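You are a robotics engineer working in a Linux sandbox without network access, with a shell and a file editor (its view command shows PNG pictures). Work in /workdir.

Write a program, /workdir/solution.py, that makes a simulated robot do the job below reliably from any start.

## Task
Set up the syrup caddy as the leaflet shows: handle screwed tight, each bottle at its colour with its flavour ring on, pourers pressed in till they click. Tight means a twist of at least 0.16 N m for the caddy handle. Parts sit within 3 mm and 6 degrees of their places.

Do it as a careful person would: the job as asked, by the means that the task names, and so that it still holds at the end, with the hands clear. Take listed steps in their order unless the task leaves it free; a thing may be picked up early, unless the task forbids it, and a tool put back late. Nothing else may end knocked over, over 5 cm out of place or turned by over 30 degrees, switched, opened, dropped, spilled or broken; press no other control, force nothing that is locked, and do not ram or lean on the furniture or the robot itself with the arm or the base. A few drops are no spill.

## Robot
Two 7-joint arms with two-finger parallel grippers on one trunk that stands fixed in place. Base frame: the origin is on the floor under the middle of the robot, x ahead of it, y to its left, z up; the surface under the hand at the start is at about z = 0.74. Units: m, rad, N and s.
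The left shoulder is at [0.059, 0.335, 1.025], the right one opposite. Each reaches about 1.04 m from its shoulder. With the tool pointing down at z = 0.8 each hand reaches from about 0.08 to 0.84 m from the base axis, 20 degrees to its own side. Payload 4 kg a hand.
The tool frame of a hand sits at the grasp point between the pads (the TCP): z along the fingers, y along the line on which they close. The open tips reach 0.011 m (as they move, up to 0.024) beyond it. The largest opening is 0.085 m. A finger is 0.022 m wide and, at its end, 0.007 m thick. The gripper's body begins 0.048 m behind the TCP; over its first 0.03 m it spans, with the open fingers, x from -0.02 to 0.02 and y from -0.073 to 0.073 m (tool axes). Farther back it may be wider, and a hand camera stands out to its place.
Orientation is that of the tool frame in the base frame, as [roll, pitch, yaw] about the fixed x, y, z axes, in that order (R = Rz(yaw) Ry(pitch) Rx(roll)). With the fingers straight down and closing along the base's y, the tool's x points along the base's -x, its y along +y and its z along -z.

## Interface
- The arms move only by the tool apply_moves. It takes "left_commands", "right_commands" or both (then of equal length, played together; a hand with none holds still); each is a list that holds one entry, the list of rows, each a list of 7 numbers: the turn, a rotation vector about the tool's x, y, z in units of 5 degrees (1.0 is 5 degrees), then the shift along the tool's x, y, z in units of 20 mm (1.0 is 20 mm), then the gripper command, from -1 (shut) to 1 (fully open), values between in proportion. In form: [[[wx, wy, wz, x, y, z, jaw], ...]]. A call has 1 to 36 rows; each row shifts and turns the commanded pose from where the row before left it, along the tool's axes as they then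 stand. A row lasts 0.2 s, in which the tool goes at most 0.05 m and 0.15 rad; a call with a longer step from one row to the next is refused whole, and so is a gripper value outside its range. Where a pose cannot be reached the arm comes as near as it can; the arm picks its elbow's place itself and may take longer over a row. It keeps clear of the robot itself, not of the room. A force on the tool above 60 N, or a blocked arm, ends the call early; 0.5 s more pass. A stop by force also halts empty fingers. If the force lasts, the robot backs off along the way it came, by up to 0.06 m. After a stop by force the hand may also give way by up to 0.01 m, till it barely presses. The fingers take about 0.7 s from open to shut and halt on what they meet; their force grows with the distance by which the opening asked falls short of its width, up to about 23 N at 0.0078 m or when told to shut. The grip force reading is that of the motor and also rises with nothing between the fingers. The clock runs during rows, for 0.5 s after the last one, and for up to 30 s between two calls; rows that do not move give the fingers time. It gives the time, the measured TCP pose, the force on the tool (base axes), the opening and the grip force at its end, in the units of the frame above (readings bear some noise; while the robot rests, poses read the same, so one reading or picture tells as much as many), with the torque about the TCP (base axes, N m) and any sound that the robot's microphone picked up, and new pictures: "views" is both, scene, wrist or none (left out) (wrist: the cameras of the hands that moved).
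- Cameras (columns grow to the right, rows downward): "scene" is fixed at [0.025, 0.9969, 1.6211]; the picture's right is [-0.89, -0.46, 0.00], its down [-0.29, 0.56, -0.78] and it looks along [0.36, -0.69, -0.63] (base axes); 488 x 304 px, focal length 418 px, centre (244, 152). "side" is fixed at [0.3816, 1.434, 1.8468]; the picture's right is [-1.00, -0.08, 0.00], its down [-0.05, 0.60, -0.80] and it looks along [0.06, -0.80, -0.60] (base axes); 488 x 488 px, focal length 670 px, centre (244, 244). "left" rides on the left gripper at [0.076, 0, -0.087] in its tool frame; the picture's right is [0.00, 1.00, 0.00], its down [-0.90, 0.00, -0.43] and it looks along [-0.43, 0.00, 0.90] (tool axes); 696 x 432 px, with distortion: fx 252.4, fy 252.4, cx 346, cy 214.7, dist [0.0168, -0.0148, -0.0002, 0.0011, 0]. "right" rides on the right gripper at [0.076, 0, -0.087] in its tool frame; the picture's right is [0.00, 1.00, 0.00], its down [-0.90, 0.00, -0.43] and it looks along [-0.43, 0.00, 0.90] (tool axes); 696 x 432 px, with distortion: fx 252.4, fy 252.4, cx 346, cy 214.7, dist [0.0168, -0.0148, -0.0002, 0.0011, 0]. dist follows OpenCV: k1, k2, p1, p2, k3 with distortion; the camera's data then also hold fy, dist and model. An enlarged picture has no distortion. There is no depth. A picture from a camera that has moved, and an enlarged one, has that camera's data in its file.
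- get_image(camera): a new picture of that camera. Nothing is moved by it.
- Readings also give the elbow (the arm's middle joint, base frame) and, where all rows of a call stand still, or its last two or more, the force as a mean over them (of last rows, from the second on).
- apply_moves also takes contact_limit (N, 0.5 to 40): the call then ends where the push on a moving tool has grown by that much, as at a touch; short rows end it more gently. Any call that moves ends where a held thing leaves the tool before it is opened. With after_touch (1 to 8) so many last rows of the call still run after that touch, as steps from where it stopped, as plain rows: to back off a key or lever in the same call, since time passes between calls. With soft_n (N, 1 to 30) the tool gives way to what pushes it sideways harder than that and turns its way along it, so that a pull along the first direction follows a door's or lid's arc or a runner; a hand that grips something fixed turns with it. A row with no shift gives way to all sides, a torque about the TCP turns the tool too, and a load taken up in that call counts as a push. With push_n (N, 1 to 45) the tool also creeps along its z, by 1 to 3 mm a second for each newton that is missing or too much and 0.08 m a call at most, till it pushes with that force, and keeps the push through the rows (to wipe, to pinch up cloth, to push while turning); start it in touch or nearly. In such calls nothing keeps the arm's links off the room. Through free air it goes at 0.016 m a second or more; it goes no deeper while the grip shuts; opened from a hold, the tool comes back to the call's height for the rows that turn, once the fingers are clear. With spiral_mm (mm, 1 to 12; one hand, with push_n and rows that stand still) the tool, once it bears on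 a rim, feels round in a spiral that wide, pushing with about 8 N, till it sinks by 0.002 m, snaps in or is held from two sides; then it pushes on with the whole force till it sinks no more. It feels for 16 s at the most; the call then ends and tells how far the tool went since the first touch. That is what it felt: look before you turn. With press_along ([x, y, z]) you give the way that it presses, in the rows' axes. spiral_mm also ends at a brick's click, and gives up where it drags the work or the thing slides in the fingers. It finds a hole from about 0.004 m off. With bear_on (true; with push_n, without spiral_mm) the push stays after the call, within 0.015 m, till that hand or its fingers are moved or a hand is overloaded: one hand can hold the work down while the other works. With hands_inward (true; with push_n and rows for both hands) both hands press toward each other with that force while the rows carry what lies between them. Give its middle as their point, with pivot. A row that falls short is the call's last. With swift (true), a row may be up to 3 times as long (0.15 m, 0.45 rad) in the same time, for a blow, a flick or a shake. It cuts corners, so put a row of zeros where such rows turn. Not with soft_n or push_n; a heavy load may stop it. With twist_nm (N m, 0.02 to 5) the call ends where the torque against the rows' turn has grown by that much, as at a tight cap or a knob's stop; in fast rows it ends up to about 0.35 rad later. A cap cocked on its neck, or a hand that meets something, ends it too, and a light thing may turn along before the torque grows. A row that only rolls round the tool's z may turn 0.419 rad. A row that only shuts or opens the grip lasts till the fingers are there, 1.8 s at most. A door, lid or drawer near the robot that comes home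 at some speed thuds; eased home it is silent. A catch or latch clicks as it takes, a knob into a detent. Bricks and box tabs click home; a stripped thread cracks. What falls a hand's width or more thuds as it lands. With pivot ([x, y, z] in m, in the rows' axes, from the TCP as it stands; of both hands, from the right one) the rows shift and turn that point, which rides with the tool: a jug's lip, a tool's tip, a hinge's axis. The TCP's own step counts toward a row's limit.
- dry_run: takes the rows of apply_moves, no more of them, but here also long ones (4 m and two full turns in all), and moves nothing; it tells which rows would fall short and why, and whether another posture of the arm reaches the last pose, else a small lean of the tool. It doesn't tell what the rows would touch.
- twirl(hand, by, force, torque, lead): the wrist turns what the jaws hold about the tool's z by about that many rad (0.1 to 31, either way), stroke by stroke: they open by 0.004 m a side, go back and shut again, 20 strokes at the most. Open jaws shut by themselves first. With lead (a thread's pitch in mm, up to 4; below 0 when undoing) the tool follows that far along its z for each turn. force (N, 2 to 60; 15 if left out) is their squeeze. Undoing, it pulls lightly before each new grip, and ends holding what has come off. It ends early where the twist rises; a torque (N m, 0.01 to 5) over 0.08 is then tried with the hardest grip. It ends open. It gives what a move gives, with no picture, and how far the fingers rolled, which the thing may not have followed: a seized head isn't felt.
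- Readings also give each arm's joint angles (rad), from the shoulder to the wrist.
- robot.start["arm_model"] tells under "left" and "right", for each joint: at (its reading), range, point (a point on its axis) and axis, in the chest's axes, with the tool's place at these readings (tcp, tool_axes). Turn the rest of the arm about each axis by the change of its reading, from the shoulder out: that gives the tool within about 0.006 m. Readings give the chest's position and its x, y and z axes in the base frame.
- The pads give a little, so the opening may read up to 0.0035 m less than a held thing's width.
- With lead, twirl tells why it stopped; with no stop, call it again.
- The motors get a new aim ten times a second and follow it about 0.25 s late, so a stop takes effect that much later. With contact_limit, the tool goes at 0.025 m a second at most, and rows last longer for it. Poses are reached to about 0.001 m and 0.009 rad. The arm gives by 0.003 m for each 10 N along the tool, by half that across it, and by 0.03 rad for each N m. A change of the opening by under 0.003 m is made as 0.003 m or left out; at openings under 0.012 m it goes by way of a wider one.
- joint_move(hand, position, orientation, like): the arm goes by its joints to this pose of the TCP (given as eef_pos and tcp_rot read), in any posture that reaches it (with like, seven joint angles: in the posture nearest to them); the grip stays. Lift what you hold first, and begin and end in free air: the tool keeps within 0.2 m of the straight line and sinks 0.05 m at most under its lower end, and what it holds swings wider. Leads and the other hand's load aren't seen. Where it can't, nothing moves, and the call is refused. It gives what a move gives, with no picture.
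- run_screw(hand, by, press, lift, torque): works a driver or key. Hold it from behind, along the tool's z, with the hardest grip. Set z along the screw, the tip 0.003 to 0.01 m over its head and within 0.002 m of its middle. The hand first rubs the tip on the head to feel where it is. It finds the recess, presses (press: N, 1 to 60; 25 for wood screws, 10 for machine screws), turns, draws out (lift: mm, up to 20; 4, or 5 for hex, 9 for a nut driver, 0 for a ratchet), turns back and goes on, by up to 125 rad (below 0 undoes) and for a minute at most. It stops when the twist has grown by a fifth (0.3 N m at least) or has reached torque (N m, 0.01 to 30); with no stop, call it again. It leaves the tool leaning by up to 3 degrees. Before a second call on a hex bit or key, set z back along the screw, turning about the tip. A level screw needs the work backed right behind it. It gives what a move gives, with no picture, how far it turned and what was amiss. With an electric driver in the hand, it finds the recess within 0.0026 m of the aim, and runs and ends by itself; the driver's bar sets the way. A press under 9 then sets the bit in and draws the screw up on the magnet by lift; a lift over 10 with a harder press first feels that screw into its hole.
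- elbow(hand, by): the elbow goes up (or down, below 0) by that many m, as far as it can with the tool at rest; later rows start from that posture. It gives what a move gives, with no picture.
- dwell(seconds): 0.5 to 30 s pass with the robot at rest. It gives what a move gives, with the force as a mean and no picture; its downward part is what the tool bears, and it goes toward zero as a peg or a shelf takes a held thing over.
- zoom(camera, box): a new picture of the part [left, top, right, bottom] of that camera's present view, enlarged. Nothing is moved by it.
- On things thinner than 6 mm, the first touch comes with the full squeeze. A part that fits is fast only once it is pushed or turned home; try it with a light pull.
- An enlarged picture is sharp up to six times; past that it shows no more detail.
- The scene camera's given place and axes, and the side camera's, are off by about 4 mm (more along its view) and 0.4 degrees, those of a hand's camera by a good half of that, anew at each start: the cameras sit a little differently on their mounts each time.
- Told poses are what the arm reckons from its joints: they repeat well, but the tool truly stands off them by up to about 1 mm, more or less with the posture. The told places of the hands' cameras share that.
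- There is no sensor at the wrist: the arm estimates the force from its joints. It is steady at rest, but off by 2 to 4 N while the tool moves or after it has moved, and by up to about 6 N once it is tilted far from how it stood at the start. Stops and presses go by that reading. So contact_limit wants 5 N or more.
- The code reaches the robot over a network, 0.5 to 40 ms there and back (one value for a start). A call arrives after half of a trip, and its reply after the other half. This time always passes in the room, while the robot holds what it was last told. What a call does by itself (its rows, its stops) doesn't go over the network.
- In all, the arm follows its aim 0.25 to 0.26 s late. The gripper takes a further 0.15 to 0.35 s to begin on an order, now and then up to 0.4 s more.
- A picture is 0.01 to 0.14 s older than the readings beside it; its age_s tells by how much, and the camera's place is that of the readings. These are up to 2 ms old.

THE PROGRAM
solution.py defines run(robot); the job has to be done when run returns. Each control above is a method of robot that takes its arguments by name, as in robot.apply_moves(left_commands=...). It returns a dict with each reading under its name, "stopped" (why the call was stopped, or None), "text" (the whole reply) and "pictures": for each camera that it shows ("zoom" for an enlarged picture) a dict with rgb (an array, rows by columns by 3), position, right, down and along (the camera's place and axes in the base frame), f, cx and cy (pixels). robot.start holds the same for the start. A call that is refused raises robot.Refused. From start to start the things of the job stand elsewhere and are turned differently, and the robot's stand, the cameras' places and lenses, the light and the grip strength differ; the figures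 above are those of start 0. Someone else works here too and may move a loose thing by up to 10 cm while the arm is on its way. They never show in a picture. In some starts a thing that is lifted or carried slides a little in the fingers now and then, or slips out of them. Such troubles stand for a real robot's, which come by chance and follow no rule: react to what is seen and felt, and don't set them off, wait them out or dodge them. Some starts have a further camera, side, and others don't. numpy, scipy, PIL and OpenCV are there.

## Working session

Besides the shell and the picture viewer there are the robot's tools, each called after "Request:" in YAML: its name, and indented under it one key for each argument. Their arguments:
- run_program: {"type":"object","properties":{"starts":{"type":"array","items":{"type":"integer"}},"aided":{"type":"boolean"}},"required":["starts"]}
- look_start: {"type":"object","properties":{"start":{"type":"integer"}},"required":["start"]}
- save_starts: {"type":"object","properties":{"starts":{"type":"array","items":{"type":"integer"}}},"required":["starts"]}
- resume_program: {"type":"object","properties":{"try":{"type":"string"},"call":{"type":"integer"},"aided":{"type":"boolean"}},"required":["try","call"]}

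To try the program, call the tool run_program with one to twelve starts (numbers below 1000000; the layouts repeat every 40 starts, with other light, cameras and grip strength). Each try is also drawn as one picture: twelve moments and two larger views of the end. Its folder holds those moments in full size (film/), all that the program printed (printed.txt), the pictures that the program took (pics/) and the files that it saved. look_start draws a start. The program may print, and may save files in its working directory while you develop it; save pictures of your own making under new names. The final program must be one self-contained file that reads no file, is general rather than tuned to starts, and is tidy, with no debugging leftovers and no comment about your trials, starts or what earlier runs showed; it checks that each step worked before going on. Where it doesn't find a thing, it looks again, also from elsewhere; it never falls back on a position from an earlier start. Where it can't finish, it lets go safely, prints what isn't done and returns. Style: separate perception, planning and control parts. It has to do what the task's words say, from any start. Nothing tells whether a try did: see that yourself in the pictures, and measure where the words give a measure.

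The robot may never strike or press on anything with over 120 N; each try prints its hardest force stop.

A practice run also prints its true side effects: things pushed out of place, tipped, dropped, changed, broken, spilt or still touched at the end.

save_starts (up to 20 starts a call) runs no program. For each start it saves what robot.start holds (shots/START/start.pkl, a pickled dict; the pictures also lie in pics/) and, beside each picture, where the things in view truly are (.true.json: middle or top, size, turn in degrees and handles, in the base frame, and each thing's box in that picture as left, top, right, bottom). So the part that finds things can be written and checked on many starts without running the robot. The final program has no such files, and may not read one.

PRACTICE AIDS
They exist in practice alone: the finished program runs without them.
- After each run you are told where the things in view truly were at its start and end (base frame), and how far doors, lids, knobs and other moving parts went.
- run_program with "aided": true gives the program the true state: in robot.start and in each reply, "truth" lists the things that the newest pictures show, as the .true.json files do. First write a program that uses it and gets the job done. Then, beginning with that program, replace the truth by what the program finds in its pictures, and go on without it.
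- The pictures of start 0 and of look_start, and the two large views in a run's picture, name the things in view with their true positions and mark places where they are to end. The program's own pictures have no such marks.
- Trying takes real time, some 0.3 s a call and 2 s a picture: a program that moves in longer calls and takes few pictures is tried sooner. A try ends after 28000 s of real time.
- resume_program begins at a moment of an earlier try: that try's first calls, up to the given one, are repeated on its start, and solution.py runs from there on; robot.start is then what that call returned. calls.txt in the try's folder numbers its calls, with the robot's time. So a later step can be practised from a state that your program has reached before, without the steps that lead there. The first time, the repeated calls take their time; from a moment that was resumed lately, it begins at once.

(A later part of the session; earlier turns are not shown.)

```bash
cd /workdir && sed -n 1,600p solution.py
```

```text
"""Set up the syrup caddy: handle, bottles, flavour rings, pourers."""
import contextlib
import copy
import functools
import itertools
import re
from dataclasses import dataclass

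import cv2
import numpy as np
from scipy.sparse.csgraph import dijkstra
from scipy.spatial.transform import Rotation


# ======================================================================================
# Geometry
# ======================================================================================

X, Y, Z = np.eye(3)
DOWN = np.diag([-1.0, 1.0, -1.0])
TABLE_Z = 0.74
rad = np.radians


def unit(v):
    v = np.asarray(v, float)
    return v / np.maximum(np.linalg.norm(v, axis=-1, keepdims=True), 1e-12)


def turn(vector):
    """Rotation matrices for rotation vectors of any leading shape."""
    vector = np.asarray(vector, float)
    return Rotation.from_rotvec(vector.reshape(-1, 3)).as_matrix().reshape(vector.shape + (3,))


def turn_vector(matrix):
    return Rotation.from_matrix(matrix.reshape(-1, 3, 3)).as_rotvec().reshape(matrix.shape[:-1])


def about(axis, angle):
    return turn(np.asarray(angle, float)[..., None] * axis)


def frame(position=(0.0, 0.0, 0.0), axes=np.eye(3)):
    """Homogeneous transforms from positions and rotation matrices."""
    position = np.asarray(position, float)
    out = np.zeros(np.broadcast_shapes(position.shape[:-1], axes.shape[:-2]) + (4, 4))
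    out[..., :3, :3], out[..., :3, 3], out[..., 3, 3] = axes, position, 1.0
    return out


def inverse(pose):
    axes = np.swapaxes(pose[..., :3, :3], -1, -2)
    return frame(-(axes @ pose[..., :3, 3:])[..., 0], axes)


def place(pose, points):
    """Points given in a frame, in that frame's parent."""
    points = np.asarray(points, float)
    if points.ndim == 1:
        return pose[..., :3, :3] @ points + pose[..., :3, 3]
    return points @ np.swapaxes(pose[..., :3, :3], -1, -2) + pose[..., None, :3, 3]


def shifted(pose, offset):
    return frame(pose[..., :3, 3] + offset, pose[..., :3, :3])


def spun(pose, angle):
    """A pose turned about its own z."""
    return pose @ frame(axes=about(Z, angle))


def swing_to(start, end):
    """The shortest rotation that takes one direction to another."""
    axis = np.cross(start, end)
    return turn(unit(axis) * np.arctan2(np.linalg.norm(axis), np.dot(start, end)))


def wrapped(angle):
    return (angle + np.pi) % (2 * np.pi) - np.pi


def tilt_of(pose):
    return np.arccos(np.clip(pose[..., 2, 2], -1.0, 1.0))


def ramp(value, zero, one):
    return np.clip((value - zero) / (one - zero), 0, 1)


def heading_of(vector):
    return np.arctan2(vector[..., 1], vector[..., 0])


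def lattice(reach, step, heights=(0.0,)):
    xs, ys = (np.arange(-int(r / step + 0.5), int(r / step + 0.5) + 1) * step for r in np.broadcast_to(reach, 2))
    return np.array(list(itertools.product(xs, ys, heights)))


def gap(a, b):
    """Distance and angle between two poses."""
    angle = np.linalg.norm(turn_vector(a[:3, :3].T @ b[:3, :3]))
    return np.linalg.norm(a[:3, 3] - b[:3, 3]), angle


class Solid:
    """A union of boxes and of (hollow) cones, each with a paint.

    A size is (half x, half y, half z, unused) for a box and (bottom radius, top radius,
    half height, bore radius) for a cone.  A style says which outlines a block shows: "full",
    "upper" (all but the outer lower rim), "foot" (sides and that rim), "top" (sides and outer
    upper rim), "sides" (no rims), "line" (one bright thin circle) or "none".
    """

    def __init__(self, frames, sizes, cones, paints, styles):
        self.frames, self.sizes = np.asarray(frames, float), np.asarray(sizes, float)
        self.cones, self.paints, self.styles = np.asarray(cones), np.asarray(paints), np.asarray(styles)
        self.fields = self.frames, self.sizes, self.cones, self.paints, self.styles
        self.centres = self.frames[:, :3, 3]
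        self.bounds = np.linalg.norm(self.sizes[:, :3], axis=1)

    @staticmethod
    def union(solids):
        return Solid(*(np.concatenate(column) for column in zip(*(s.fields for s in solids))))

    def at(self, pose):
        return Solid(pose @ self.frames, *self.fields[1:])

    def only(self, chosen):
        return Solid(*(column[chosen] for column in self.fields))

    def _local(self, points):
        return (points - self.centres[:, None]) @ self.frames[:, :3, :3]

    def _distances(self, x, y, z):
        a, b, half, bore = self.sizes.T[:, :, None]
        cones, radius = self.cones[:, None], np.sqrt(x * x + y * y)
        wall = (a + b) / 2 + (b - a) / 2 * np.clip(z / half, -1, 1)
        u = np.where(cones, radius - wall, np.abs(x) - a)
        v = np.where(cones, bore - radius, np.abs(y) - b)
        w = np.abs(z) - half
        outside = np.sqrt(np.maximum(u, 0) ** 2 + np.maximum(v, 0) ** 2 + np.maximum(w, 0) ** 2)
        return outside + np.minimum(np.maximum(np.maximum(u, v), w), 0)

    def distances(self, points):
        """Signed distances, blocks by points."""
        return self._distances(*np.moveaxis(self._local(points), -1, 0))

    def least_gaps(self, balls, cap):
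        """For sets of balls (sets, balls, x y z radius): how near each set comes, up to a cap."""
        half = np.where(self.cones[:, None], self.sizes[:, :2].max(1, keepdims=True), self.sizes[:, :2])
        extents = (np.abs(self.frames[:, :3, :3]) @ np.c_[half, self.sizes[:, 2]][..., None])[..., 0]
        low, high = (self.centres - extents).min(0), (self.centres + extents).max(0)
        near = True
        for axis in range(3):
            near = near & (np.abs(balls[..., axis] - (low + high)[axis] / 2) - balls[..., 3]
                           < (high - low)[axis] / 2 + cap)
        gaps = np.full(balls.shape[:2], cap)
        if near.any():
            gaps[near] = self.distances(balls[near][:, :3]).min(0) - balls[near][:, 3]
        return np.minimum(gaps.min(1), cap)

    def first_hits(self, eye, rays):
        """For unit rays from an eye: how far they get, and the paint that they meet."""
        if not len(self.sizes):
            return np.full(len(rays), np.inf), np.full(len(rays), "")
        ox, oy, oz = np.moveaxis(self._local(eye[None]), -1, 0)
        dx, dy, dz = np.moveaxis(rays @ self.frames[:, :3, :3] + 1e-12, -1, 0)
        a, b, half, bore = self.sizes.T[:, :, None]
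        slope, reach = (b - a) / (2 * half), []
        for radius, growth, origin, step, size in (((a + b) / 2 + slope * oz, slope * dz, ox, dx, a),
                                                   (bore, 0.0, oy, dy, b)):
            p = dx * dx + dy * dy - growth * growth + 1e-15
            q = ox * dx + oy * dy - radius * growth
            root = np.sqrt(np.maximum(q * q - p * (ox * ox + oy * oy - radius * radius), 0))
            reach += [np.where(self.cones[:, None], (s * root - q) / p, (s * size - origin) / step)
                      for s in (-1, 1)]
        reach = np.array(reach + [(s * half - oz) / dz for s in (-1, 1)])
        met = (self._distances(ox + reach * dx, oy + reach * dy, oz + reach * dz) < 1e-6) & (reach > 0)
        reach = np.where(met, reach, np.inf).min(0)
        return reach.min(0), np.where(np.isfinite(reach.min(0)), self.paints[reach.argmin(0)], "")

    def surface(self, spacing):
        """Points on the outer faces."""
        found = []
        for pose, (a, b, half, _), is_cone in zip(self.frames, self.sizes, self.cones):
            if is_cone:
                angles = np.linspace(0, 2 * np.pi, max(6, int(7 * max(a, b) / spacing)), endpoint=False)
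                z, angles = (g.ravel() for g in np.meshgrid(spread(half, spacing), angles))
                radius = (a + b) / 2 + (b - a) / 2 * z / half
                points = np.c_[radius * np.cos(angles), radius * np.sin(angles), z]
            else:
                points = np.array(list(itertools.product(*(spread(s, spacing) for s in (a, b, half)))))
                points = points[np.isclose(np.abs(points), (a, b, half)).any(1)]
            found.append(place(pose, points))
        return np.concatenate(found)


def spread(half, spacing):
    return np.linspace(-half, half, max(2, int(round(2 * half / spacing)) + 1))


def between(half, spacing):
    steps = spread(half, spacing)
    return (steps[1:] + steps[:-1]) / 2


def box(xs, ys, zs, paint, style="full"):
    corners = np.array([xs, ys, zs], float)
    return Solid([frame(corners.mean(1))], [[*np.ptp(corners, axis=1) / 2, 0]], [False], [paint], [style])


def rod(start, end, radii, paint, style="full", bore=-1.0):
    line = np.subtract(end, start)
    pose = frame(np.add(start, end) / 2, swing_to(Z, unit(line)))
    sizes = [*np.broadcast_to(radii, 2), np.linalg.norm(line) / 2, bore]
    return Solid([pose], [sizes], [True], [paint], [style])


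def cone(low, high, radii, paint, style="full", bore=-1.0, at=(0.0, 0.0)):
    return rod((*at, low), (*at, high), radii, paint, style, bore)


EDGE, LINE, FILL = range(3)


class Model:
    """The shape of a thing, the paint by which it is told, and samples of its looks."""

    def __init__(self, kind, blocks, tone, spacing, middle=0.0):
        self.kind, self.tone, self.solid = kind, tone, Solid.union(blocks)
        self.middle, self.skin = middle * Z, self.solid.surface(2 * spacing)
        self.hull = self.solid.only(np.isin(self.solid.paints, ("syrup",), invert=True)).surface(0.008)
        self.radius = np.linalg.norm(self.skin - self.middle, axis=1).max()
        marks, sides = [], []
        for index, (pose, size, is_cone, paint, style) in enumerate(zip(*self.solid.fields)):
            sample = self._cone_marks if is_cone else self._box_marks
            marks += [(*place(pose, point), *pose[:3, :3] @ way, index, role)
                      for point, way, role in sample(size, style, spacing, paint == tone)]
            if is_cone and style not in ("line", "none"):
                sides += [(index, z, side) for side in (-1, 1) for z in between(size[2], spacing)]
        self.marks, self.sides = np.array(marks), np.array(sides).reshape(-1, 3)

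    @staticmethod
    def _cone_marks(size, style, spacing, toned):
        a, b, half, bore = size
        rims = [(b, half), (bore, half), (bore, -half), (a, -half)]
        rims = {"full": rims, "upper": rims[:3], "foot": rims[3:], "top": rims[:1]}.get(style, [])
        circles = [(*rim, EDGE) for rim in rims] + [(a, 0.0, LINE)] * (style == "line")
        if toned and style in ("full", "upper", "sides"):
            circles += [((a + b) / 2, z, FILL) for z in between(half, 4 * spacing)]
            circles += [((r + max(bore, 0)) / 2, z, FILL) for r, z in ((a, -half), (b, half))]
        for radius, z, role in circles:
            step = spacing * (2 if role == FILL else 1)
            for angle in np.arange(0.1, 2 * np.pi, step / radius) if radius > 0 else ():
                way = np.array([np.cos(angle), np.sin(angle), 0.0])
                yield radius * way + z * Z, np.cross(Z, way), role

    @staticmethod
    def _box_marks(size, style, spacing, _):
        for axis, u, v in itertools.product(range(3), (-1, 1), (-1, 1)):
            for along in between(size[axis], spacing) if style == "full" and size[axis] > spacing / 4 else ():
                point = np.roll([along, u * size[(axis + 1) % 3], v * size[(axis + 2) % 3]], axis)
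                yield point, np.eye(3)[axis], EDGE

    def resting(self, spot, axes, level):
        """The pose with these axes that has the middle over a spot and the lowest point at a level."""
        above = -((self.skin - self.middle) @ axes[2]).min()
        return frame(np.r_[spot[:2], level + above] - axes @ self.middle, axes)

    def outline(self, eye):
        """Points, directions, blocks and roles of the samples for an eye, in the model's frame."""
        index, z, side = self.sides[:, 0].astype(int), self.sides[:, 1], self.sides[:, 2]
        poses, (a, b, half, _) = self.solid.frames[index], self.solid.sizes[index].T
        local, slope = place(inverse(poses), eye), (b - a) / (2 * half)
        cosine = ((a + b) / 2 + slope * local[:, 2]) / (np.hypot(local[:, 0], local[:, 1]) + 1e-9)
        angle = heading_of(local) + side * np.arccos(np.clip(cosine, -1, 1))
        out = np.c_[np.cos(angle), np.sin(angle), 0 * angle]
        points = out * ((a + b) / 2 + slope * z)[:, None] + z[:, None] * Z
        points, ways = ((poses[:, :3, :3] @ v[..., None])[..., 0] for v in (points, out * slope[:, None] + Z))
        silhouettes = np.c_[points + poses[:, :3, 3], ways, index, np.full(len(index), EDGE)]
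        rows = np.r_[self.marks, silhouettes[np.abs(cosine) < 1]]
        return rows[:, :3], rows[:, 3:6], rows[:, 6].astype(int), rows[:, 7].astype(int)


# ======================================================================================
# The things of the job (lengths in m; a part's frame is at its foot, z along its axis)
# ======================================================================================

FLAVOURS = ("grape", "mint", "lemon", "cherry")
CUP_PLACES = (0.096, 0.040, -0.040, -0.096)
CUP_FLOOR, CUP_RIM, STUD_TOP, THREAD = 0.020, 0.044, 0.032, 0.004
BOTTLE_TOP, RING_SEAT, STEM = 0.116, 0.0825, 0.017
COLLAR, COLLAR_GIVE, HANDLE_HEAD = 0.0296, 0.008, 0.031
BOARD_TOP, BOARD_HALVES = 0.011, (0.1, 0.105)
HOLDERS = [(0.055, y) for y in (-0.081, -0.027, 0.027, 0.081)]
SPOUT = np.array([(0.0, 0.0, 0.034), (-0.0004, 0.0, 0.052), (-0.0039, 0.0, 0.0625), (-0.009, 0.0, 0.0712)])


def bottle_model(flavour):
    blocks = [cone(0.0, 0.0785, 0.022, "glass", "sides"),
              cone(0.0785, RING_SEAT, (0.022, 0.0135), "glass", "none"),
              cone(RING_SEAT, BOTTLE_TOP - 0.001, 0.0123, "glass", "sides", bore=0.0085),
              cone(BOTTLE_TOP - 0.001, BOTTLE_TOP, (0.0123, 0.0115), "glass", "top", bore=0.0085),
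              cone(0.0028, 0.079, 0.0198, "syrup"),
              cone(0.066, 0.0775, 0.0218, "syrup", "none"),
              cone(0.0265, 0.0677, 0.0223, flavour, "sides"),
              cone(0.0282, 0.0292, 0.0224, flavour, "line"),
              cone(0.0650, 0.0660, 0.0224, flavour, "line")]
    return Model("bottle", blocks, flavour, 0.003, 0.0471)


def ring_model(flavour):
    """The bore widens at the underside."""
    blocks = [cone(0.0, 0.0048, 0.0205, flavour, "foot", 0.0195), cone(0.0048, 0.015, 0.0205, flavour, "upper", 0.013)]
    return Model("ring", blocks, flavour, 0.0025, 0.0075)


def spout_end():
    """The bent part of a pourer's spout; its mouth counts double in a fit."""
    mouth = rod(SPOUT[3] - 1e-5 * unit(SPOUT[3] - SPOUT[2]), SPOUT[3], 0.0026, "steel", "top")
    return [rod(SPOUT[1], SPOUT[2], (0.0036, 0.003), "steel", "sides"),
            rod(SPOUT[2], SPOUT[3], (0.003, 0.0026), "steel", "sides"), mouth, mouth]


def pourer_model(with_end):
    body = [cone(0.0, 0.0014, (0.0063, 0.0077), "black"),
            cone(0.0014, STEM, 0.0077, "black", "sides"),
            cone(STEM, 0.0272, COLLAR / 2, "black"),
            cone(0.0272, 0.029, (COLLAR / 2, 0.0122), "black", "sides"),
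            cone(0.029, 0.034, (0.012, 0.0042), "steel"),
            rod(SPOUT[0], SPOUT[1], (0.0042, 0.0036), "steel", "sides")]
    return Model("pourer", body + spout_end() * with_end, "black", 0.002, 0.022)


def handle_model():
    """The foot counts threefold in a fit: it is small, and it is what has to meet the stud."""
    foot, head = cone(0.0, 0.0105, 0.011, "steel"), HANDLE_HEAD / 2
    blocks = [cone(0.0105, 0.015, (0.011, 0.007), "steel", "sides"),
              cone(0.015, 0.126, 0.005, "steel", "sides"),
              cone(0.126, 0.132, (0.011, head), "brown", "sides"),
              cone(0.132, 0.153, head, "brown", "sides"),
              cone(0.153, 0.160, (head, 0.011), "brown")]
    return Model("handle", [foot] * 3 + blocks, "brown", 0.003, 0.143)


def caddy_model():
    """Its frame is on the table under the stud; the labels lie toward -x."""
    blocks = [box((-0.05, 0.036), (-0.126, 0.126), (0.0, 0.0185), "wood"),
              cone(0.0185, STUD_TOP, 0.003, "steel")]
    for y in CUP_PLACES:
        blocks += [cone(0.0185, CUP_RIM, 0.0256, "steel", "none", 0.0228, (0.0, y)),
                   cone(CUP_RIM, CUP_RIM + 0.0001, 0.0248, "steel", "line", 0.0245, (0.0, y)),
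                   box((-0.045, -0.030), (y - 0.0237, y + 0.0237), (0.0185, 0.0187), "label")]
    return Model("caddy", blocks, "label", 0.005, 0.03)


def board_model(with_holders):
    fittings = [cone(BOARD_TOP, 0.029, 0.0125, "tan", bore=0.0085, at=at) for at in HOLDERS]
    fittings = fittings if with_holders else [cone(BOARD_TOP, 0.025, 0.0025, "steel", "none")]
    plank = box(*np.outer(BOARD_HALVES, (-1, 1)), (0.0, BOARD_TOP), "wood")
    return Model("board", [plank] + fittings, "wood", 0.008)


def leaflet_model():
    """Its frame is at the middle of its lower edge; it leans back on a prop."""
    sheet = box((0.0, 0.002), (-0.21, 0.21), (0.0, 0.297), "white").at(frame(axes=about(Y, rad(27))))
    return Model("leaflet", [sheet, box((0.02, 0.19), (-0.21, 0.21), (0.0, 0.03), "white", "none")], "white", 0.012)


BOTTLES = {flavour: bottle_model(flavour) for flavour in FLAVOURS}
RINGS = {flavour: ring_model(flavour) for flavour in FLAVOURS}
POURER, POURER_BODY = pourer_model(True), pourer_model(False)
SPOUT_END = Model("spout", spout_end(), "black", 0.001, 0.06)
HANDLE, CADDY, LEAFLET = handle_model(), caddy_model(), leaflet_model()
BOTTLE_BOARD, POURER_BOARD = board_model(False), board_model(True)


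@dataclass(eq=False)
class Thing:
    """A thing on the table, and how well its model matched the pictures (0 to 1)."""

    model: Model
    pose: np.ndarray
    match: float = 0.0

    @property
    def solid(self):
        return self.model.solid.at(self.pose)

    @property
    def middle(self):
        return place(self.pose, self.model.middle)


# Edges of one pad of the open hand in the tool frame: start, end, and the way to the darker side.
PAD_EDGES = [((0.011, 0.0439, -0.0253), (0.011, 0.0439, 0.007), -Y),
             ((0.011, 0.049, -0.0253), (0.011, 0.049, -0.001), Y),
             ((0.011, 0.0439, -0.0263), (0.011, 0.049, -0.0263), -Z),
             ((-0.011, 0.0425, -0.0253), (-0.011, 0.0425, 0.006), X),
             ((-0.006, 0.0425, 0.011), (0.006, 0.0425, 0.011), -Z)]


def tip_depth(opening):
    """How far the finger tips reach beyond the TCP."""
    return np.sqrt(0.05715**2 - (opening / 2 - 0.0053) ** 2) - 0.03238


def gripper_blocks(opening):
    """Pads, finger backs, links and palm, in the tool frame."""
    half, tip = opening / 2, tip_depth(opening)
    blocks = [box((-0.02, 0.02), (-0.04, 0.04), (-0.08, -0.05), "hand", "none")]
    for side in (-1, 1):
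        blocks += [box((-0.011, 0.011), side * np.array([half, half + 0.007]), (tip - 0.0375, tip), "black"),
                   box((-0.008, 0.008), side * np.array([half + 0.007, half + 0.0135]),
                       (tip - 0.04, tip - 0.005), "black", "none"),
                   box((-0.0195, 0.0195), side * np.array([half, half + 0.032]),
                       (tip - 0.056, tip - 0.038), "black", "none"),
                   box((-0.0195, 0.0195), side * np.array([half, 0.06 + 0.3 * half]),
                       (-0.11, tip - 0.056), "hand", "none")]
    return blocks


# ======================================================================================
# Perception
# ======================================================================================

TABLE_COLOUR = np.array([0.855, 0.69, 0.463])
FULL_SCALE = 220


def white_balance(rgb):
    """Channel gains that give the table top, which fills most of the picture, its own colour.

    The hue is read where the red channel is not clipped.
    """
    pixels = rgb[::3, ::3].reshape(-1, 3) / 255 + 0.01
    warm = pixels[(pixels[:, 0] > 1.3 * pixels[:, 2]) & (pixels[:, 0] < 1.5 * pixels[:, 1])]
    if len(warm) < 500:
        return np.ones(3)
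    lit = warm[warm[:, 1] > 0.7 * np.percentile(warm[:, 1], 80)]
    unclipped = lit[lit[:, 0] < 0.98]
    hue = np.median(unclipped if len(unclipped) > 300 else lit, axis=0)
    return TABLE_COLOUR / hue * hue[1] / np.median(lit[:, 1])


def tone_map(colour, tone):
    """For each pixel, from 0 to 1, how surely it has the named paint."""
    if tone == "label":
        return np.max([tone_map(colour, flavour) for flavour in FLAVOURS], axis=0)
    r, g, b = np.moveaxis(np.log(colour + 0.03), -1, 0)
    top = colour.max(-1)
    if tone == "cherry":
        return ramp(r - np.maximum(g, b) - 0.6 * np.maximum(g - b, 0), 0.4, 0.62)
    if tone == "mint":
        return ramp(g - np.maximum(r, b), 0.06, 0.25)
    if tone == "grape":
        return ramp(np.minimum(r, b) - g, 0.06, 0.24) * ramp(b - r, -0.35, -0.1)
    if tone == "lemon":
        return ramp(g - b - 1.5 * np.abs(r - g), 0.28, 0.55)
    if tone == "black":
        in_glare = ramp(top, 0.55, 0.4) * ramp(np.ptp([r, g, b], axis=0), 0.5, 0.35)
        return np.maximum(ramp(top, 0.38, 0.26) * ramp(np.ptp(colour, axis=-1), 0.10, 0.05), 0.4 * in_glare)
    if tone == "wood":
        return ramp(colour[..., 1], 0.47, 0.38) * ramp(r - b, 0.1, 0.25) * ramp(r - g, 0.8, 0.6)
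    if tone == "brown":
        return np.maximum(ramp(r - g, 0.33, 0.45), 0.25 * ramp(r - g, 0.25, 0.31)) * ramp(g - b, 0.1, 0.25)
    return ramp(colour.min(-1), 0.5, 0.62) * ramp(r - b, 0.38, 0.25)


class View:
    """One picture as a pinhole view with balanced colours."""

    def __init__(self, picture, gain, mount=np.eye(4), hand=None):
        rgb, self.focal = picture["rgb"], picture["f"]
        self.centre = np.array([picture["cx"], picture["cy"]]) - 0.5
        if "dist" in picture:
            matrix = np.array([[self.focal, 0, self.centre[0]], [0, self.focal, self.centre[1]], [0, 0, 1]])
            rgb = cv2.undistort(rgb, matrix, np.array(picture["dist"]))
        self.colour = np.clip(rgb * (gain * FULL_SCALE / 255) + 0.5, 0, 255).astype(np.uint8)
        self.size = np.array(rgb.shape[1::-1])
        self.pose = frame(picture["position"], np.array([picture[k] for k in ("right", "down", "along")]).T) @ mount
        self.eye, self.hand = self.pose[:3, 3], hand
        self._tone, self._layers, self._free = None, {}, None

    def widened(self, tool, width, squeezed):
        """The view in which a soft part that the fingers squeeze has its own width again."""
        view, across = copy.copy(self), np.outer(tool[:3, 1], tool[:3, 1])
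        view.pose = frame(self.eye, (np.eye(3) + (squeezed / width - 1) * across) @ self.pose[:3, :3])
        view.hand = Solid.union(gripper_blocks(width)).at(tool)
        return view

    def project(self, points):
        local = (points - self.eye) @ self.pose[:3, :3]
        return self.centre + self.focal * local[..., :2] / np.maximum(local[..., 2:], 1e-3)

    def sees(self, points, border=3):
        pixels = self.project(points)
        return ((pixels > border) & (pixels < self.size - 1 - border)).all(-1)

    def sees_past_hand(self, points):
        """Like sees, for many points that all lie beyond the fingers."""
        if self._free is None:
            pixels = np.stack(np.meshgrid(*(np.arange(0, n + 8, 8) for n in self.size)), -1)
            rays = unit(np.dstack([(pixels - self.centre) / self.focal, np.ones(pixels.shape[:2])]))
            reach = self.hand.first_hits(self.eye, rays.reshape(-1, 3) @ self.pose[:3, :3].T)[0]
            self._free = cv2.erode(np.isinf(reach).reshape(pixels.shape[:2]).astype(np.uint8), np.ones((3, 3)))
        column, row = np.clip(self.project(points) / 8 + 0.5, 0, self.size // 8).astype(int).T
        return self.sees(points) & (self._free[row, column] > 0)

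    def scale(self, point):
        """Pixels per metre at a point."""
        return self.focal / max((point - self.eye) @ self.pose[:3, 2], 0.02)

    def sample(self, tone, blur, pixels):
        """Red, green, blue and tone at the pixels, after blurring by about so many pixels."""
        level = int(np.clip(round(np.log2(blur)), -1, 5))
        if tone != self._tone:
            tones = tone_map(cv2.GaussianBlur(self.colour, (0, 0), 0.7) * np.float32(1 / FULL_SCALE), tone)
            self._tone, self._layers = tone, {None: np.dstack([self.colour, (tones * FULL_SCALE).astype(np.uint8)])}
        if level not in self._layers:
            self._layers[level] = cv2.GaussianBlur(self._layers[None], (0, 0), 2.0**level)
        grid = np.ascontiguousarray(pixels.reshape(-1, pixels.shape[-2], 2), np.float32)
        values = cv2.remap(self._layers[level], grid, None, cv2.INTER_LINEAR, borderMode=cv2.BORDER_REPLICATE)
        return values.reshape(pixels.shape[:-1] + (4,)) * np.float32(1 / FULL_SCALE)


class Probes:
    """The visible outline points of a model in one view, and what should show at each."""

    def __init__(self, model, pose, view, around=None, stride=1):
        points, ways, blocks, roles = (a[::stride] for a in model.outline(place(inverse(pose), view.eye)))
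        self.model, self.view = model, view
        world = place(pose, points)
        across = np.cross(ways @ pose[:3, :3].T, unit(world - view.eye))
        length, across = np.where(roles == FILL, 1.0, np.linalg.norm(across, axis=1)), unit(across)
        own = model.solid.only(model.solid.paints != "glass").at(pose)
        reach, paints = Solid.union([own] + self._nearby(place(pose, model.middle), around)).first_hits(
            view.eye, unit(np.r_[world - 3e-4 * across, world + 3e-4 * across] - view.eye))
        reach, paints = reach.reshape(2, -1), paints.reshape(2, -1)
        seen = (reach.max(0) > np.linalg.norm(world - view.eye, axis=1) - 0.001) & view.sees(world)
        toned, glass = paints == model.tone, model.solid.paints[blocks] == "glass"
        seen &= toned.all(0) | (roles != FILL)
        sign = (toned[0] * 1.0 - toned[1]) * (roles == EDGE) * ~glass
        faint = glass | (paints[0] == paints[1])
        weight = length * np.where((sign != 0) | (roles != EDGE), 1.0, np.where(faint, 0.25, 0.6))
        self.points, self.ways, self.roles = points[seen], ways[seen], roles[seen]
        self.sign, self.weight = sign[seen], weight[seen]

    def _nearby(self, middle, around):
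        solids = [s for s in (around, self.view.hand) if s is not None]
        ray = unit(middle - self.view.eye)
        return [s.only((np.linalg.norm(np.cross(s.centres - middle, ray), axis=1) < s.bounds + self.model.radius)
                       & (s.paints != "room")) for s in solids]

    def normals(self, pose):
        """World points, their pixels and the outline's normals in the picture."""
        world = place(pose, self.points)
        pixels = self.view.project(world)
        way = unit(self.view.project(world + 1e-4 * self.ways @ pose[:3, :3].T) - pixels)
        return world, pixels, np.c_[way[:, 1], -way[:, 0]]

    def responses(self, pixels, normals, width, sharp=False):
        """From 0 to 1, how well the picture agrees with each probe at the given pixels."""
        before, on, after = (self.view.sample(self.model.tone, width / 2, pixels + k * width * normals)
                             for k in (-1, 0, 1))
        step = before - after
        contrast = np.sqrt((step[..., :3] ** 2).sum(-1))
        contrast = contrast / (contrast + (0.3 if sharp else 0.15))
        toned = self.sign * step[..., 3]
        if sharp:
            toned = contrast * ramp(toned, -0.3, 0.15)
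        ridge = np.maximum((on - (before + after) / 2)[..., :3].mean(-1), 0)
        edge = np.where(self.sign != 0, toned, contrast)
        return np.choose(self.roles, [edge, ridge / (ridge + 0.08), on[..., 3] * (not sharp)])

    def crisp_edges(self, pixels, normals, reach):
        """From 0 to 1, whether a crisp edge runs the right way at each whole pixel across each probe."""
        across, along = np.arange(-reach - 3, reach + 4)[:, None, None, None], np.array([-1.5, 0.0, 1.5])[:, None, None]
        grid = pixels + across * normals + along * np.c_[normals[:, 1], -normals[:, 0]]
        patch = np.sqrt(self.view.sample(self.model.tone, 1, grid)[..., :3])
        step = np.linalg.norm((patch[2:] - patch[:-2]).mean(1), axis=-1)
        skew = np.linalg.norm(patch[3:-3, 2] - patch[3:-3, 0], axis=-1) / 1.5
        peak = step[2:-2] - np.minimum(step[:-4], step[4:])
        return ramp(peak, 0.008, 0.025) * ramp(skew / (step[2:-2] + 1e-6), 0.45, 0.2)

    def tally(self, pose, play):
        """Edges found and expected, paint found and expected; the view may be off by the play in m."""
        world, pixels, normals = self.normals(pose)
        scale, fill = self.view.scale(world.mean(0)), self.roles == FILL
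        slack, shifts = int(max(1, round(0.0004 * scale))), lattice(play * scale, max(1.0, play * scale / 3))[:, :2]
        steps = np.round(shifts @ normals.T).astype(int)
        reach = slack + np.abs(steps).max()
        crisp = cv2.dilate(self.crisp_edges(pixels, normals, reach), np.ones((2 * slack + 1, 1)))
        weight, painted = self.weight * ~fill, fill | (self.sign != 0)
        found = np.take_along_axis(crisp, steps + reach, 0) @ weight
        inside = pixels + shifts[found.argmax()] - (self.sign * max(1.5, 0.001 * scale))[:, None] * normals
        return found.max(), weight.sum(), self.view.sample(self.model.tone, 1, inside)[:, 3] @ painted, painted.sum()
```

```bash
cd /workdir && sed -n 1596,2050p solution.py
```

```text
# ======================================================================================
# Control
# ======================================================================================

SIDES = ("left", "right")
FULL_OPENING = 0.085
TOUCH, PRESS = 7, 26
WIDE_BOX = [128, 0, 568, 273]
PADS_BOX = [176, 218, 516, 429]


class Trouble(Exception):
    """A step did not go as planned."""


class Refusal(Trouble):
    """The robot would not take a call."""


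class Missing(Trouble):
    """A part is nowhere to be seen."""


@dataclass
class Load:
    """A part in the fingers, and its pose in the tool frame."""

    name: str
    model: Model
    grip: Grip
    in_hand: np.ndarray


class Hand:
    """One arm with its gripper and its camera, as the robot's controls offer them."""

    def __init__(self, robot, readings, side):
        self.robot, self.readings, self.side = robot, readings, side
        self.opening, self.load, self.clicks = FULL_OPENING, None, 0
        picture = robot.start["pictures"][side]
        self.gains, self.mount = [white_balance(picture["rgb"])], np.eye(4)
        self.lens = picture["f"], np.array([picture["cx"], picture["cy"]]), np.array(picture["rgb"].shape[1::-1])
        self.camera = inverse(self.pose) @ View(picture, np.ones(3)).pose

    @property
    def pose(self):
        axes = Rotation.from_euler("xyz", self.readings[f"{self.side}_tcp_rot"]).as_matrix()
        return frame(self.readings[f"{self.side}_eef_pos"], axes)

    @property
    def joints(self):
        return np.array(self.readings[f"{self.side}_joint angles"])

    @property
    def width(self):
        return self.readings[f"{self.side}_grip_width"]

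    @property
    def shape(self):
        if self.load:
            return laden_hand(self.load.grip.width, self.load.model, self.load.in_hand)
        return empty_hand(round(self.width, 3))

    def _call(self, control, **arguments):
        try:
            reply = getattr(self.robot, control)(**arguments)
        except self.robot.Refused as refusal:
            raise Refusal(f"{control} was refused: {refusal}") from None
        self.readings.update(reply)
        self.clicks += bool(re.search(r"heard:.*(snap|click)", reply["text"]))
        return reply

    def _play(self, rows, **options):
        jaw = float(np.clip(2 * self.opening / FULL_OPENING - 1, -1, 1))
        commands = [[[float(value) for value in row] + [jaw] for row in rows]]
        return self._call("apply_moves", **{f"{self.side}_commands": commands}, **options)

    def _rows(self, target, step, swing):
        start = self.pose
        spin, shift = turn_vector(start[:3, :3].T @ target[:3, :3]), target[:3, 3] - start[:3, 3]
        count = int(np.clip(np.ceil(max(np.linalg.norm(shift) / step, np.linalg.norm(spin) / swing)), 1, 36))
        return [np.r_[spin / count / rad(5), shift / count / 0.02 @ start[:3, :3] @ turn(spin * i / count)]
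                for i in range(count)]

    def travel(self, pose, joints):
        reply = self._call("joint_move", hand=self.side, position=pose[:3, 3].tolist(), like=joints.tolist(),
                           orientation=Rotation.from_matrix(pose[:3, :3]).as_euler("xyz").tolist())
        if reply["stopped"] or gap(self.pose, pose)[0] > 0.01:
            raise Trouble(f"the arm did not arrive: {reply['stopped']}")

    def push(self, target, step, limit=None):
        """Go straight toward a pose until the force has grown by the limit."""
        return self._play(self._rows(target, step, 0.1), **({"contact_limit": limit} if limit else {}))

    def slide(self, target, step=0.02, limit=None, tolerance=0.002):
        """Go straight to a pose, or else back again; with a load it is the load's foot that counts."""
        start, point, stops = self.pose, self.load.in_hand[:3, 3] if self.load else np.zeros(3), 0
        for moves in range(5):
            miss = place(target, point) - place(self.pose, point)
            distance, turned = np.linalg.norm(miss), gap(self.pose, target)[1] < 0.015
            if distance < tolerance and turned or stops == 2 or moves == 4:
                break
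            aim = shifted(self.pose, 0.7 * miss) if moves and distance < 0.003 and turned else target
            stops += bool(self.push(aim, step, limit)["stopped"])
        if distance > tolerance + 0.002:
            self.push(start, step, 2 * TOUCH)
            raise Trouble("the hand was held up on its way")

    def set_opening(self, opening):
        self.opening = opening
        self._play([np.zeros(6)])
        if opening and abs(self.width - opening) > 0.004:
            self._play([np.zeros(6)] * 3)

    def feel_for_hole(self, force):
        """Bear down and feel round in a spiral till the held part sinks in."""
        return self._play([np.zeros(6)] * 5, push_n=force, spiral_mm=4, press_along=(-self.pose[2, :3]).tolist())

    def run_down(self, torque):
        return self._call("twirl", hand=self.side, by=30, force=15, torque=torque, lead=1.0)

    def twist(self, torque):
        """Roll on about the tool's axis, bearing down; true if that ended where the torque had grown by so much."""
        return "torque" in (self._play([0.3 * np.eye(6)[2]] * 30, push_n=15, twist_nm=torque)["stopped"] or "")

    def picture(self, box):
        return self._call("zoom", camera=self.side, box=[int(edge) for edge in box])["pictures"]["zoom"]

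    def view_of(self, picture):
        """A view from a picture that was taken in the hand's present pose."""
        fingers = Solid.union(gripper_blocks(self.width)).at(self.pose)
        return View(picture, np.median(self.gains, axis=0), self.mount, fingers)

    def wide_view(self):
        """A view of the table; the first few, which cover all of it, set the colour balance."""
        picture = self.picture(WIDE_BOX)
        if len(self.gains) < 5:
            self.gains.append(white_balance(picture["rgb"]))
        return self.view_of(picture)

    def close_view(self, points, margin):
        """An enlarged view that holds the points and a margin about them."""
        focal, centre, size = self.lens
        local = place(inverse(self.pose @ self.camera), points)
        depth = np.maximum(local[:, 2:], 0.03)
        pixels, border = centre + focal * local[:, :2] / depth, focal * margin / depth
        low, high = np.clip((pixels - border).min(0), 0, size), np.clip((pixels + border).max(0), 0, size)
        half = size / 2 * np.clip(((high - low) / size).max(), 1 / 6, 0.98)
        middle = np.clip((low + high) / 2, half, size - half)
        return self.view_of(self.picture(np.r_[middle - half, middle + half]))

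    def calibrate(self):
        """Find how the camera sits on the hand from a picture of the open pads."""
        self.set_opening(FULL_OPENING)
        self.mount = np.eye(4)
        self.mount = camera_mount(self.view_of(self.picture(PADS_BOX)), self.pose)


class Mover:
    """Moves the arms about the scene on planned ways, one at a time."""

    def __init__(self, hands, planner):
        self.hands, self.planner = hands, planner

    def other(self, hand):
        return next(other for other in self.hands.values() if other is not hand)

    def space(self, hand):
        other = self.other(hand)
        return self.planner.space(hand.side, other=self.planner.arms[other.side].solid(other.joints))

    def is_at(self, hand, joints):
        tools = self.planner.arms[hand.side].forward(np.array([hand.joints, joints]))[0]
        return np.abs(hand.joints - joints).max() < 0.4 and np.less(gap(*tools), (0.004, 0.02)).all()

    def is_parked(self, hand):
        return self.is_at(hand, self.planner.homes[hand.side])

    def rise(self, hand):
        """Feel the way up a little from a place low over the table."""
        if hand.pose[2, 3] < TABLE_Z + 0.2:
            hand.push(shifted(hand.pose, 0.04 * Z), 0.005, TOUCH + 2)

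    def withdraw(self, hand):
        """Come out from among the things into free air."""
        for _ in range(2):
            way = self.space(hand).corridor(hand.pose, hand.joints, hand.shape)
            if way:
                hand.slide(way[0])
                break
            self.rise(hand)

    def _travel(self, hand, joints, pose=None, splits=2):
        """One straight joint move; where the robot refuses it, it is made in halves."""
        pose = self.planner.arms[hand.side].forward(joints[None])[0][0] if pose is None else pose
        try:
            hand.travel(pose, joints)
        except Refusal:
            if not splits:
                raise
            self._travel(hand, (hand.joints + joints) / 2, None, splits - 1)
            self._travel(hand, joints, pose, splits - 1)

    def _route(self, hand, joints, pose=None):
        if self.is_at(hand, joints):
            return
        self.withdraw(hand)
        upright = hand.load.in_hand if hand.load and hand.load.model.kind == "bottle" else None
        route = self.space(hand).route(hand.joints, joints, hand.shape, self.planner.homes[hand.side], upright)
        if route is None:
            raise Trouble("no free way was found for the arm")
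        for posture in route[:-1]:
            self._travel(hand, posture)
        self._travel(hand, joints, pose)

    def park(self, hand):
        self._route(hand, self.planner.homes[hand.side])

    def go(self, hand, pose, joints):
        self.park(self.other(hand))
        self._route(hand, joints, pose)


LIKELY, GLIMPSED, SEEN, SURE = 0.2, 0.33, 0.42, 0.62
SURVEY = [(-0.05, 0.10, 10, 15), (0.12, 0.16, 25, 28), (0.12, 0.32, -20, 28), (-0.05, 0.32, -30, 18)]
NEAR_EDGE_SURVEY = [(-0.2, 0.42, -40, 15), (-0.2, 0.12, 0, 12)]
WORK_AREA, WHOLE_TABLE = (0.4, 0.52), (0.4, 0.65)


class Scout:
    """Takes the hands' cameras to where they are needed, and keeps the scene up to date."""

    def __init__(self, hands, scene, planner, mover):
        self.hands, self.scene, self.planner, self.mover = hands, scene, planner, mover
        self.surveys = 0

    def _aim(self, point, distance, bearing, tilt, sides=SIDES, **options):
        """Bring a free hand's camera to bear on a point; the hand that is out already is preferred."""
        free = {side: (hand.joints, round(hand.width, 3), 0.8 * self.mover.is_parked(hand))
                for side, hand in self.hands.items() if not hand.load and side in sides}
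        for scale in (1.0, 1.25, 1.5):
            found = self.planner.viewpoint(point, scale * distance, rad(bearing), rad(tilt), free, **options)
            if found:
                self.mover.go(self.hands[found[0]], *found[1:])
                return self.hands[found[0]]
        raise Trouble("no viewpoint was found")

    def _survey(self):
        """Wide views of the whole table; each survey looks from somewhat other ways."""
        views, swing = [], (0, 30, -30)[self.surveys % 3]
        for side, sign in zip(SIDES, (1, -1)):
            for x, y, bearing, tilt in SURVEY + NEAR_EDGE_SURVEY * (self.surveys > 0):
                point = self.scene.origin + (x, sign * y, 0.03)
                with contextlib.suppress(Trouble):
                    views.append(self._aim(point, 0.38, sign * (bearing + swing), tilt, [side]).wide_view())
        self.surveys += 1
        self._check_fixtures(views)
        return views

    def _find_caddy(self, start_views):
        views = start_views
        for x, y in ((0.55, 0.15), (0.55, -0.15), (0.65, 0.0), (0.45, 0.0)):
            caddy = find_fixture(CADDY, views[-2:], (0.58, 0.03), (0.2, 0.3), 0.008)
            if caddy.match > SEEN:
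                return caddy
            views = views + [self._aim(np.array([x, y, TABLE_Z]), 0.42, 0, 15).wide_view()]
        raise Trouble("the caddy was not found")

    def _check_fixtures(self, views):
        """Find again those of the large things that the views show to be gone from their places."""
        for name, thing in list(self.scene.things.items()):
            near = [view for view in views if view.sees_past_hand(place(thing.pose, thing.model.skin)).mean() > 0.6]
            if name not in PARTS and near:
                found = followed(thing, near, self.scene.around(name))
                if found.match < SURE:
                    heading = heading_of(thing.pose[:3, 0])
                    found = best_of([found, find_fixture(thing.model, near, thing.middle, 0.12, 0.008, heading)])
                if found.match > SEEN:
                    self.scene.update(name, found)

    def _leads(self, name, views, centre, reach, wanted=1):
        """The likely poses of a part, best first."""
        model = POURER_BODY if PARTS[name] is POURER else PARTS[name]
        points = self.scene.search_points(name, centre, reach)
        return [Thing(PARTS[name], lead.pose, lead.match)
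                for lead in find_parts(model, views, points, self.scene.around(name), wanted)
                if lead.match > LIKELY and not self.scene.is_another(name, lead)]

    def take_stock(self, start_views):
        """Find everything on the table, and have a closer look at what is not plain."""
        self.scene.furnish(self._find_caddy(start_views))
        views = self._survey()
        for name, (model, offset) in FIXTURES.items():
            self.scene.things[name] = find_fixture(model, views, self.scene.origin + offset, (0.08, 0.1), 0.01)
        self.scene.flavours = label_order(self.scene.things["caddy"], views)
        views += start_views
        for name in PARTS:
            if name not in self.scene.things:
                alike = [other for other in PARTS if PARTS[other] is PARTS[name]]
                self.scene.things.update(zip(alike, self._leads(name, views, self.scene.origin, WORK_AREA, len(alike))))
        for name in sorted(PARTS, key=lambda name: (PARTS[name].kind != "bottle", PARTS[name] is POURER)):
            if name not in self.scene.things or self.scene.things[name].match < SURE:
                with contextlib.suppress(Trouble):
                    self.locate(name, views)

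    def _close_look(self, name, lead):
        """Fit a part to close views from two sides, in doubt from three."""
        views, around = [], self.scene.around(name)
        found = Thing(POURER_BODY if lead.model is POURER else lead.model, lead.pose)
        for bearing in (35, -35, 0):
            points = place(found.pose, lead.model.hull)
            hand = self._aim(points.mean(0), 0.21 + lead.model.radius / 2, bearing, 36, ignore=name,
                             apart_from=[view.eye for view in views])
            views.append(hand.close_view(points, 0.03))
            if len(views) > 1:
                found = refound(found, views, around)
                if not LIKELY < found.match < SURE:
                    break
        if found.match < SEEN:
            return found
        found = levelled(found, self.scene.level_under(found.middle), views, around)
        return with_spout(found, views, around) if lead.model is POURER else found

    def _follow_up(self, name, leads):
        """Look closely at one lead after the other, and give what may be the part."""
        for lead in leads[:3]:
            self.scene.suspect = lead
            try:
                found = self._close_look(name, lead)
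            finally:
                self.scene.suspect = None
            if found.match > SEEN and not self.scene.is_another(name, found):
                yield found

    def look_round(self, point):
        views = [self._aim(point, 0.36, bearing, 22).wide_view() for bearing in (-40, 40)]
        self._check_fixtures(views)
        return views

    def look_at_caddy(self):
        return self.look_round(self.scene.things["caddy"].middle)

    def _search(self, name, views, mounted):
        """Lists of leads to a part: where it was, then near there, then all over the table."""
        known = self.scene.things
        if name in known:
            yield [known[name]]
            if self.scene.on_caddy(name):
                self.look_at_caddy()
                yield [known[name]]
        if mounted:
            return
        if views:
            yield self._leads(name, views, self.scene.origin, WORK_AREA)
        if name in known:
            spot = np.r_[known[name].middle[:2], TABLE_Z + 0.03]
            yield self._leads(name, self.look_round(spot), spot, 0.17)
        for _ in range(2):
            yield self._leads(name, self._survey(), self.scene.origin, WHOLE_TABLE)

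    def locate(self, name, views=None, mounted=False):
        """A part as a close look shows it; one that is mounted fast is only looked for on the caddy.

        A doubtful find at a new place counts only if the rest of the search shows nothing better.
        """
        believed, finds = self.scene.things.get(name), []
        for leads in self._search(name, views, mounted):
            for found in self._follow_up(name, leads):
                finds.append(found)
                self.scene.update(name, best_of(finds))
                if found.match > SURE or believed and np.linalg.norm(found.middle - believed.middle) < 0.01:
                    return self.scene.things[name]
        if not finds:
            raise Missing(f"the {name} was not found")
        return self.scene.things[name]


EMPTY, OVERRUN = 0.003, 0.016
ENOUGH_OUTLINE = 50


def seating_pose(tool, in_hand, socket):
    """The tool pose, near the given one, that puts a held part on its socket's seat."""
    axes = (tool @ in_hand)[:3, :3]
    axes = swing_to(axes[:, 2], socket.pose[:3, 2]) @ axes
    if socket.keyed and abs(heading_of(socket.pose[:3, :3].T @ axes[:, 0])) < rad(12):
        axes = socket.pose[:3, :3]
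    return frame(socket.pose[:3, 3], axes) @ inverse(in_hand)


class Handler:
    """Picks parts up and puts them down, looking and feeling at each stage."""

    def __init__(self, hands, scene, planner, mover, scout):
        self.hands, self.scene, self.planner, self.mover, self.scout = hands, scene, planner, mover, scout

    def check_hold(self, hand):
        """A part that has left the fingers is noted as being on the table under them."""
        load = hand.load
        if hand.width < EMPTY:
            below = np.r_[place(hand.pose @ load.in_hand, load.model.middle)[:2], TABLE_Z]
            self.scene.things[load.name], hand.load = Thing(load.model, frame(below)), None
            raise Trouble(f"the {load.name} slipped out of the fingers")

    def glance(self, hand, name):
        """A part as it shows from where the hand is, or None if its place is out of view."""
        believed = self.scene.things[name]
        view = hand.close_view(place(believed.pose, believed.model.hull), 0.012)
        views = facing([view], believed.model, believed.pose)
        return followed(believed, views, self.scene.around(name)) if views else None

    def _keep_sight(self, hand, name):
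        found = self.glance(hand, name)
        if found and found.match < GLIMPSED:
            raise Trouble(f"the {name} is no longer where it was")
        if found:
            self.scene.update(name, found)

    def _reach(self, name, visit, opening):
        """Go to a part, see that it is still there, and lower the fingers to it."""
        hand, grip = self.hands[visit.side], visit.grip
        planned = place(self.scene.things[name].pose, grip.height * Z)
        self.mover.withdraw(hand)
        hand.set_opening(opening)
        self.mover.go(hand, visit.outer, visit.joints)
        if gap(visit.outer, visit.pose)[0] > visit.rise + 0.02:
            self._keep_sight(hand, name)
        hand.slide(shifted(visit.pose, visit.rise * Z), limit=TOUCH + 2)
        self._keep_sight(hand, name)
        pose = shifted(visit.pose, place(self.scene.things[name].pose, grip.height * Z) - planned)
        hand.slide(shifted(pose, visit.rise * Z), tolerance=0.001)
        hand.slide(pose, 0.005, TOUCH, tolerance=0.001)
        return hand

    def shove(self, name):
        """Push a part that cannot be grasped where it lies a little way toward the open."""
        plan = self.planner.shoving(name)
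        if plan:
            visit, push = plan
            hand = self._reach(name, visit, 0.0)
            start, thing = hand.pose, self.scene.things[name]
            hand.push(shifted(start, push), 0.003, TOUCH)
            way = hand.pose[:3, 3] - start[:3, 3]
            thing.pose = shifted(thing.pose, way)
            hand.slide(shifted(hand.pose, visit.rise * Z - 0.2 * way), 0.01)

    def take_hold(self, name, visit):
        """Shut the fingers on a part, and check that they have met it."""
        grip = visit.grip
        hand = self._reach(name, visit, grip.width + JAW_PLAY)
        hand.set_opening(0.0)
        if not grip.fits(hand.width):
            hand.set_opening(grip.width + JAW_PLAY)
            raise Trouble(f"the fingers missed the {name}")
        return hand
```

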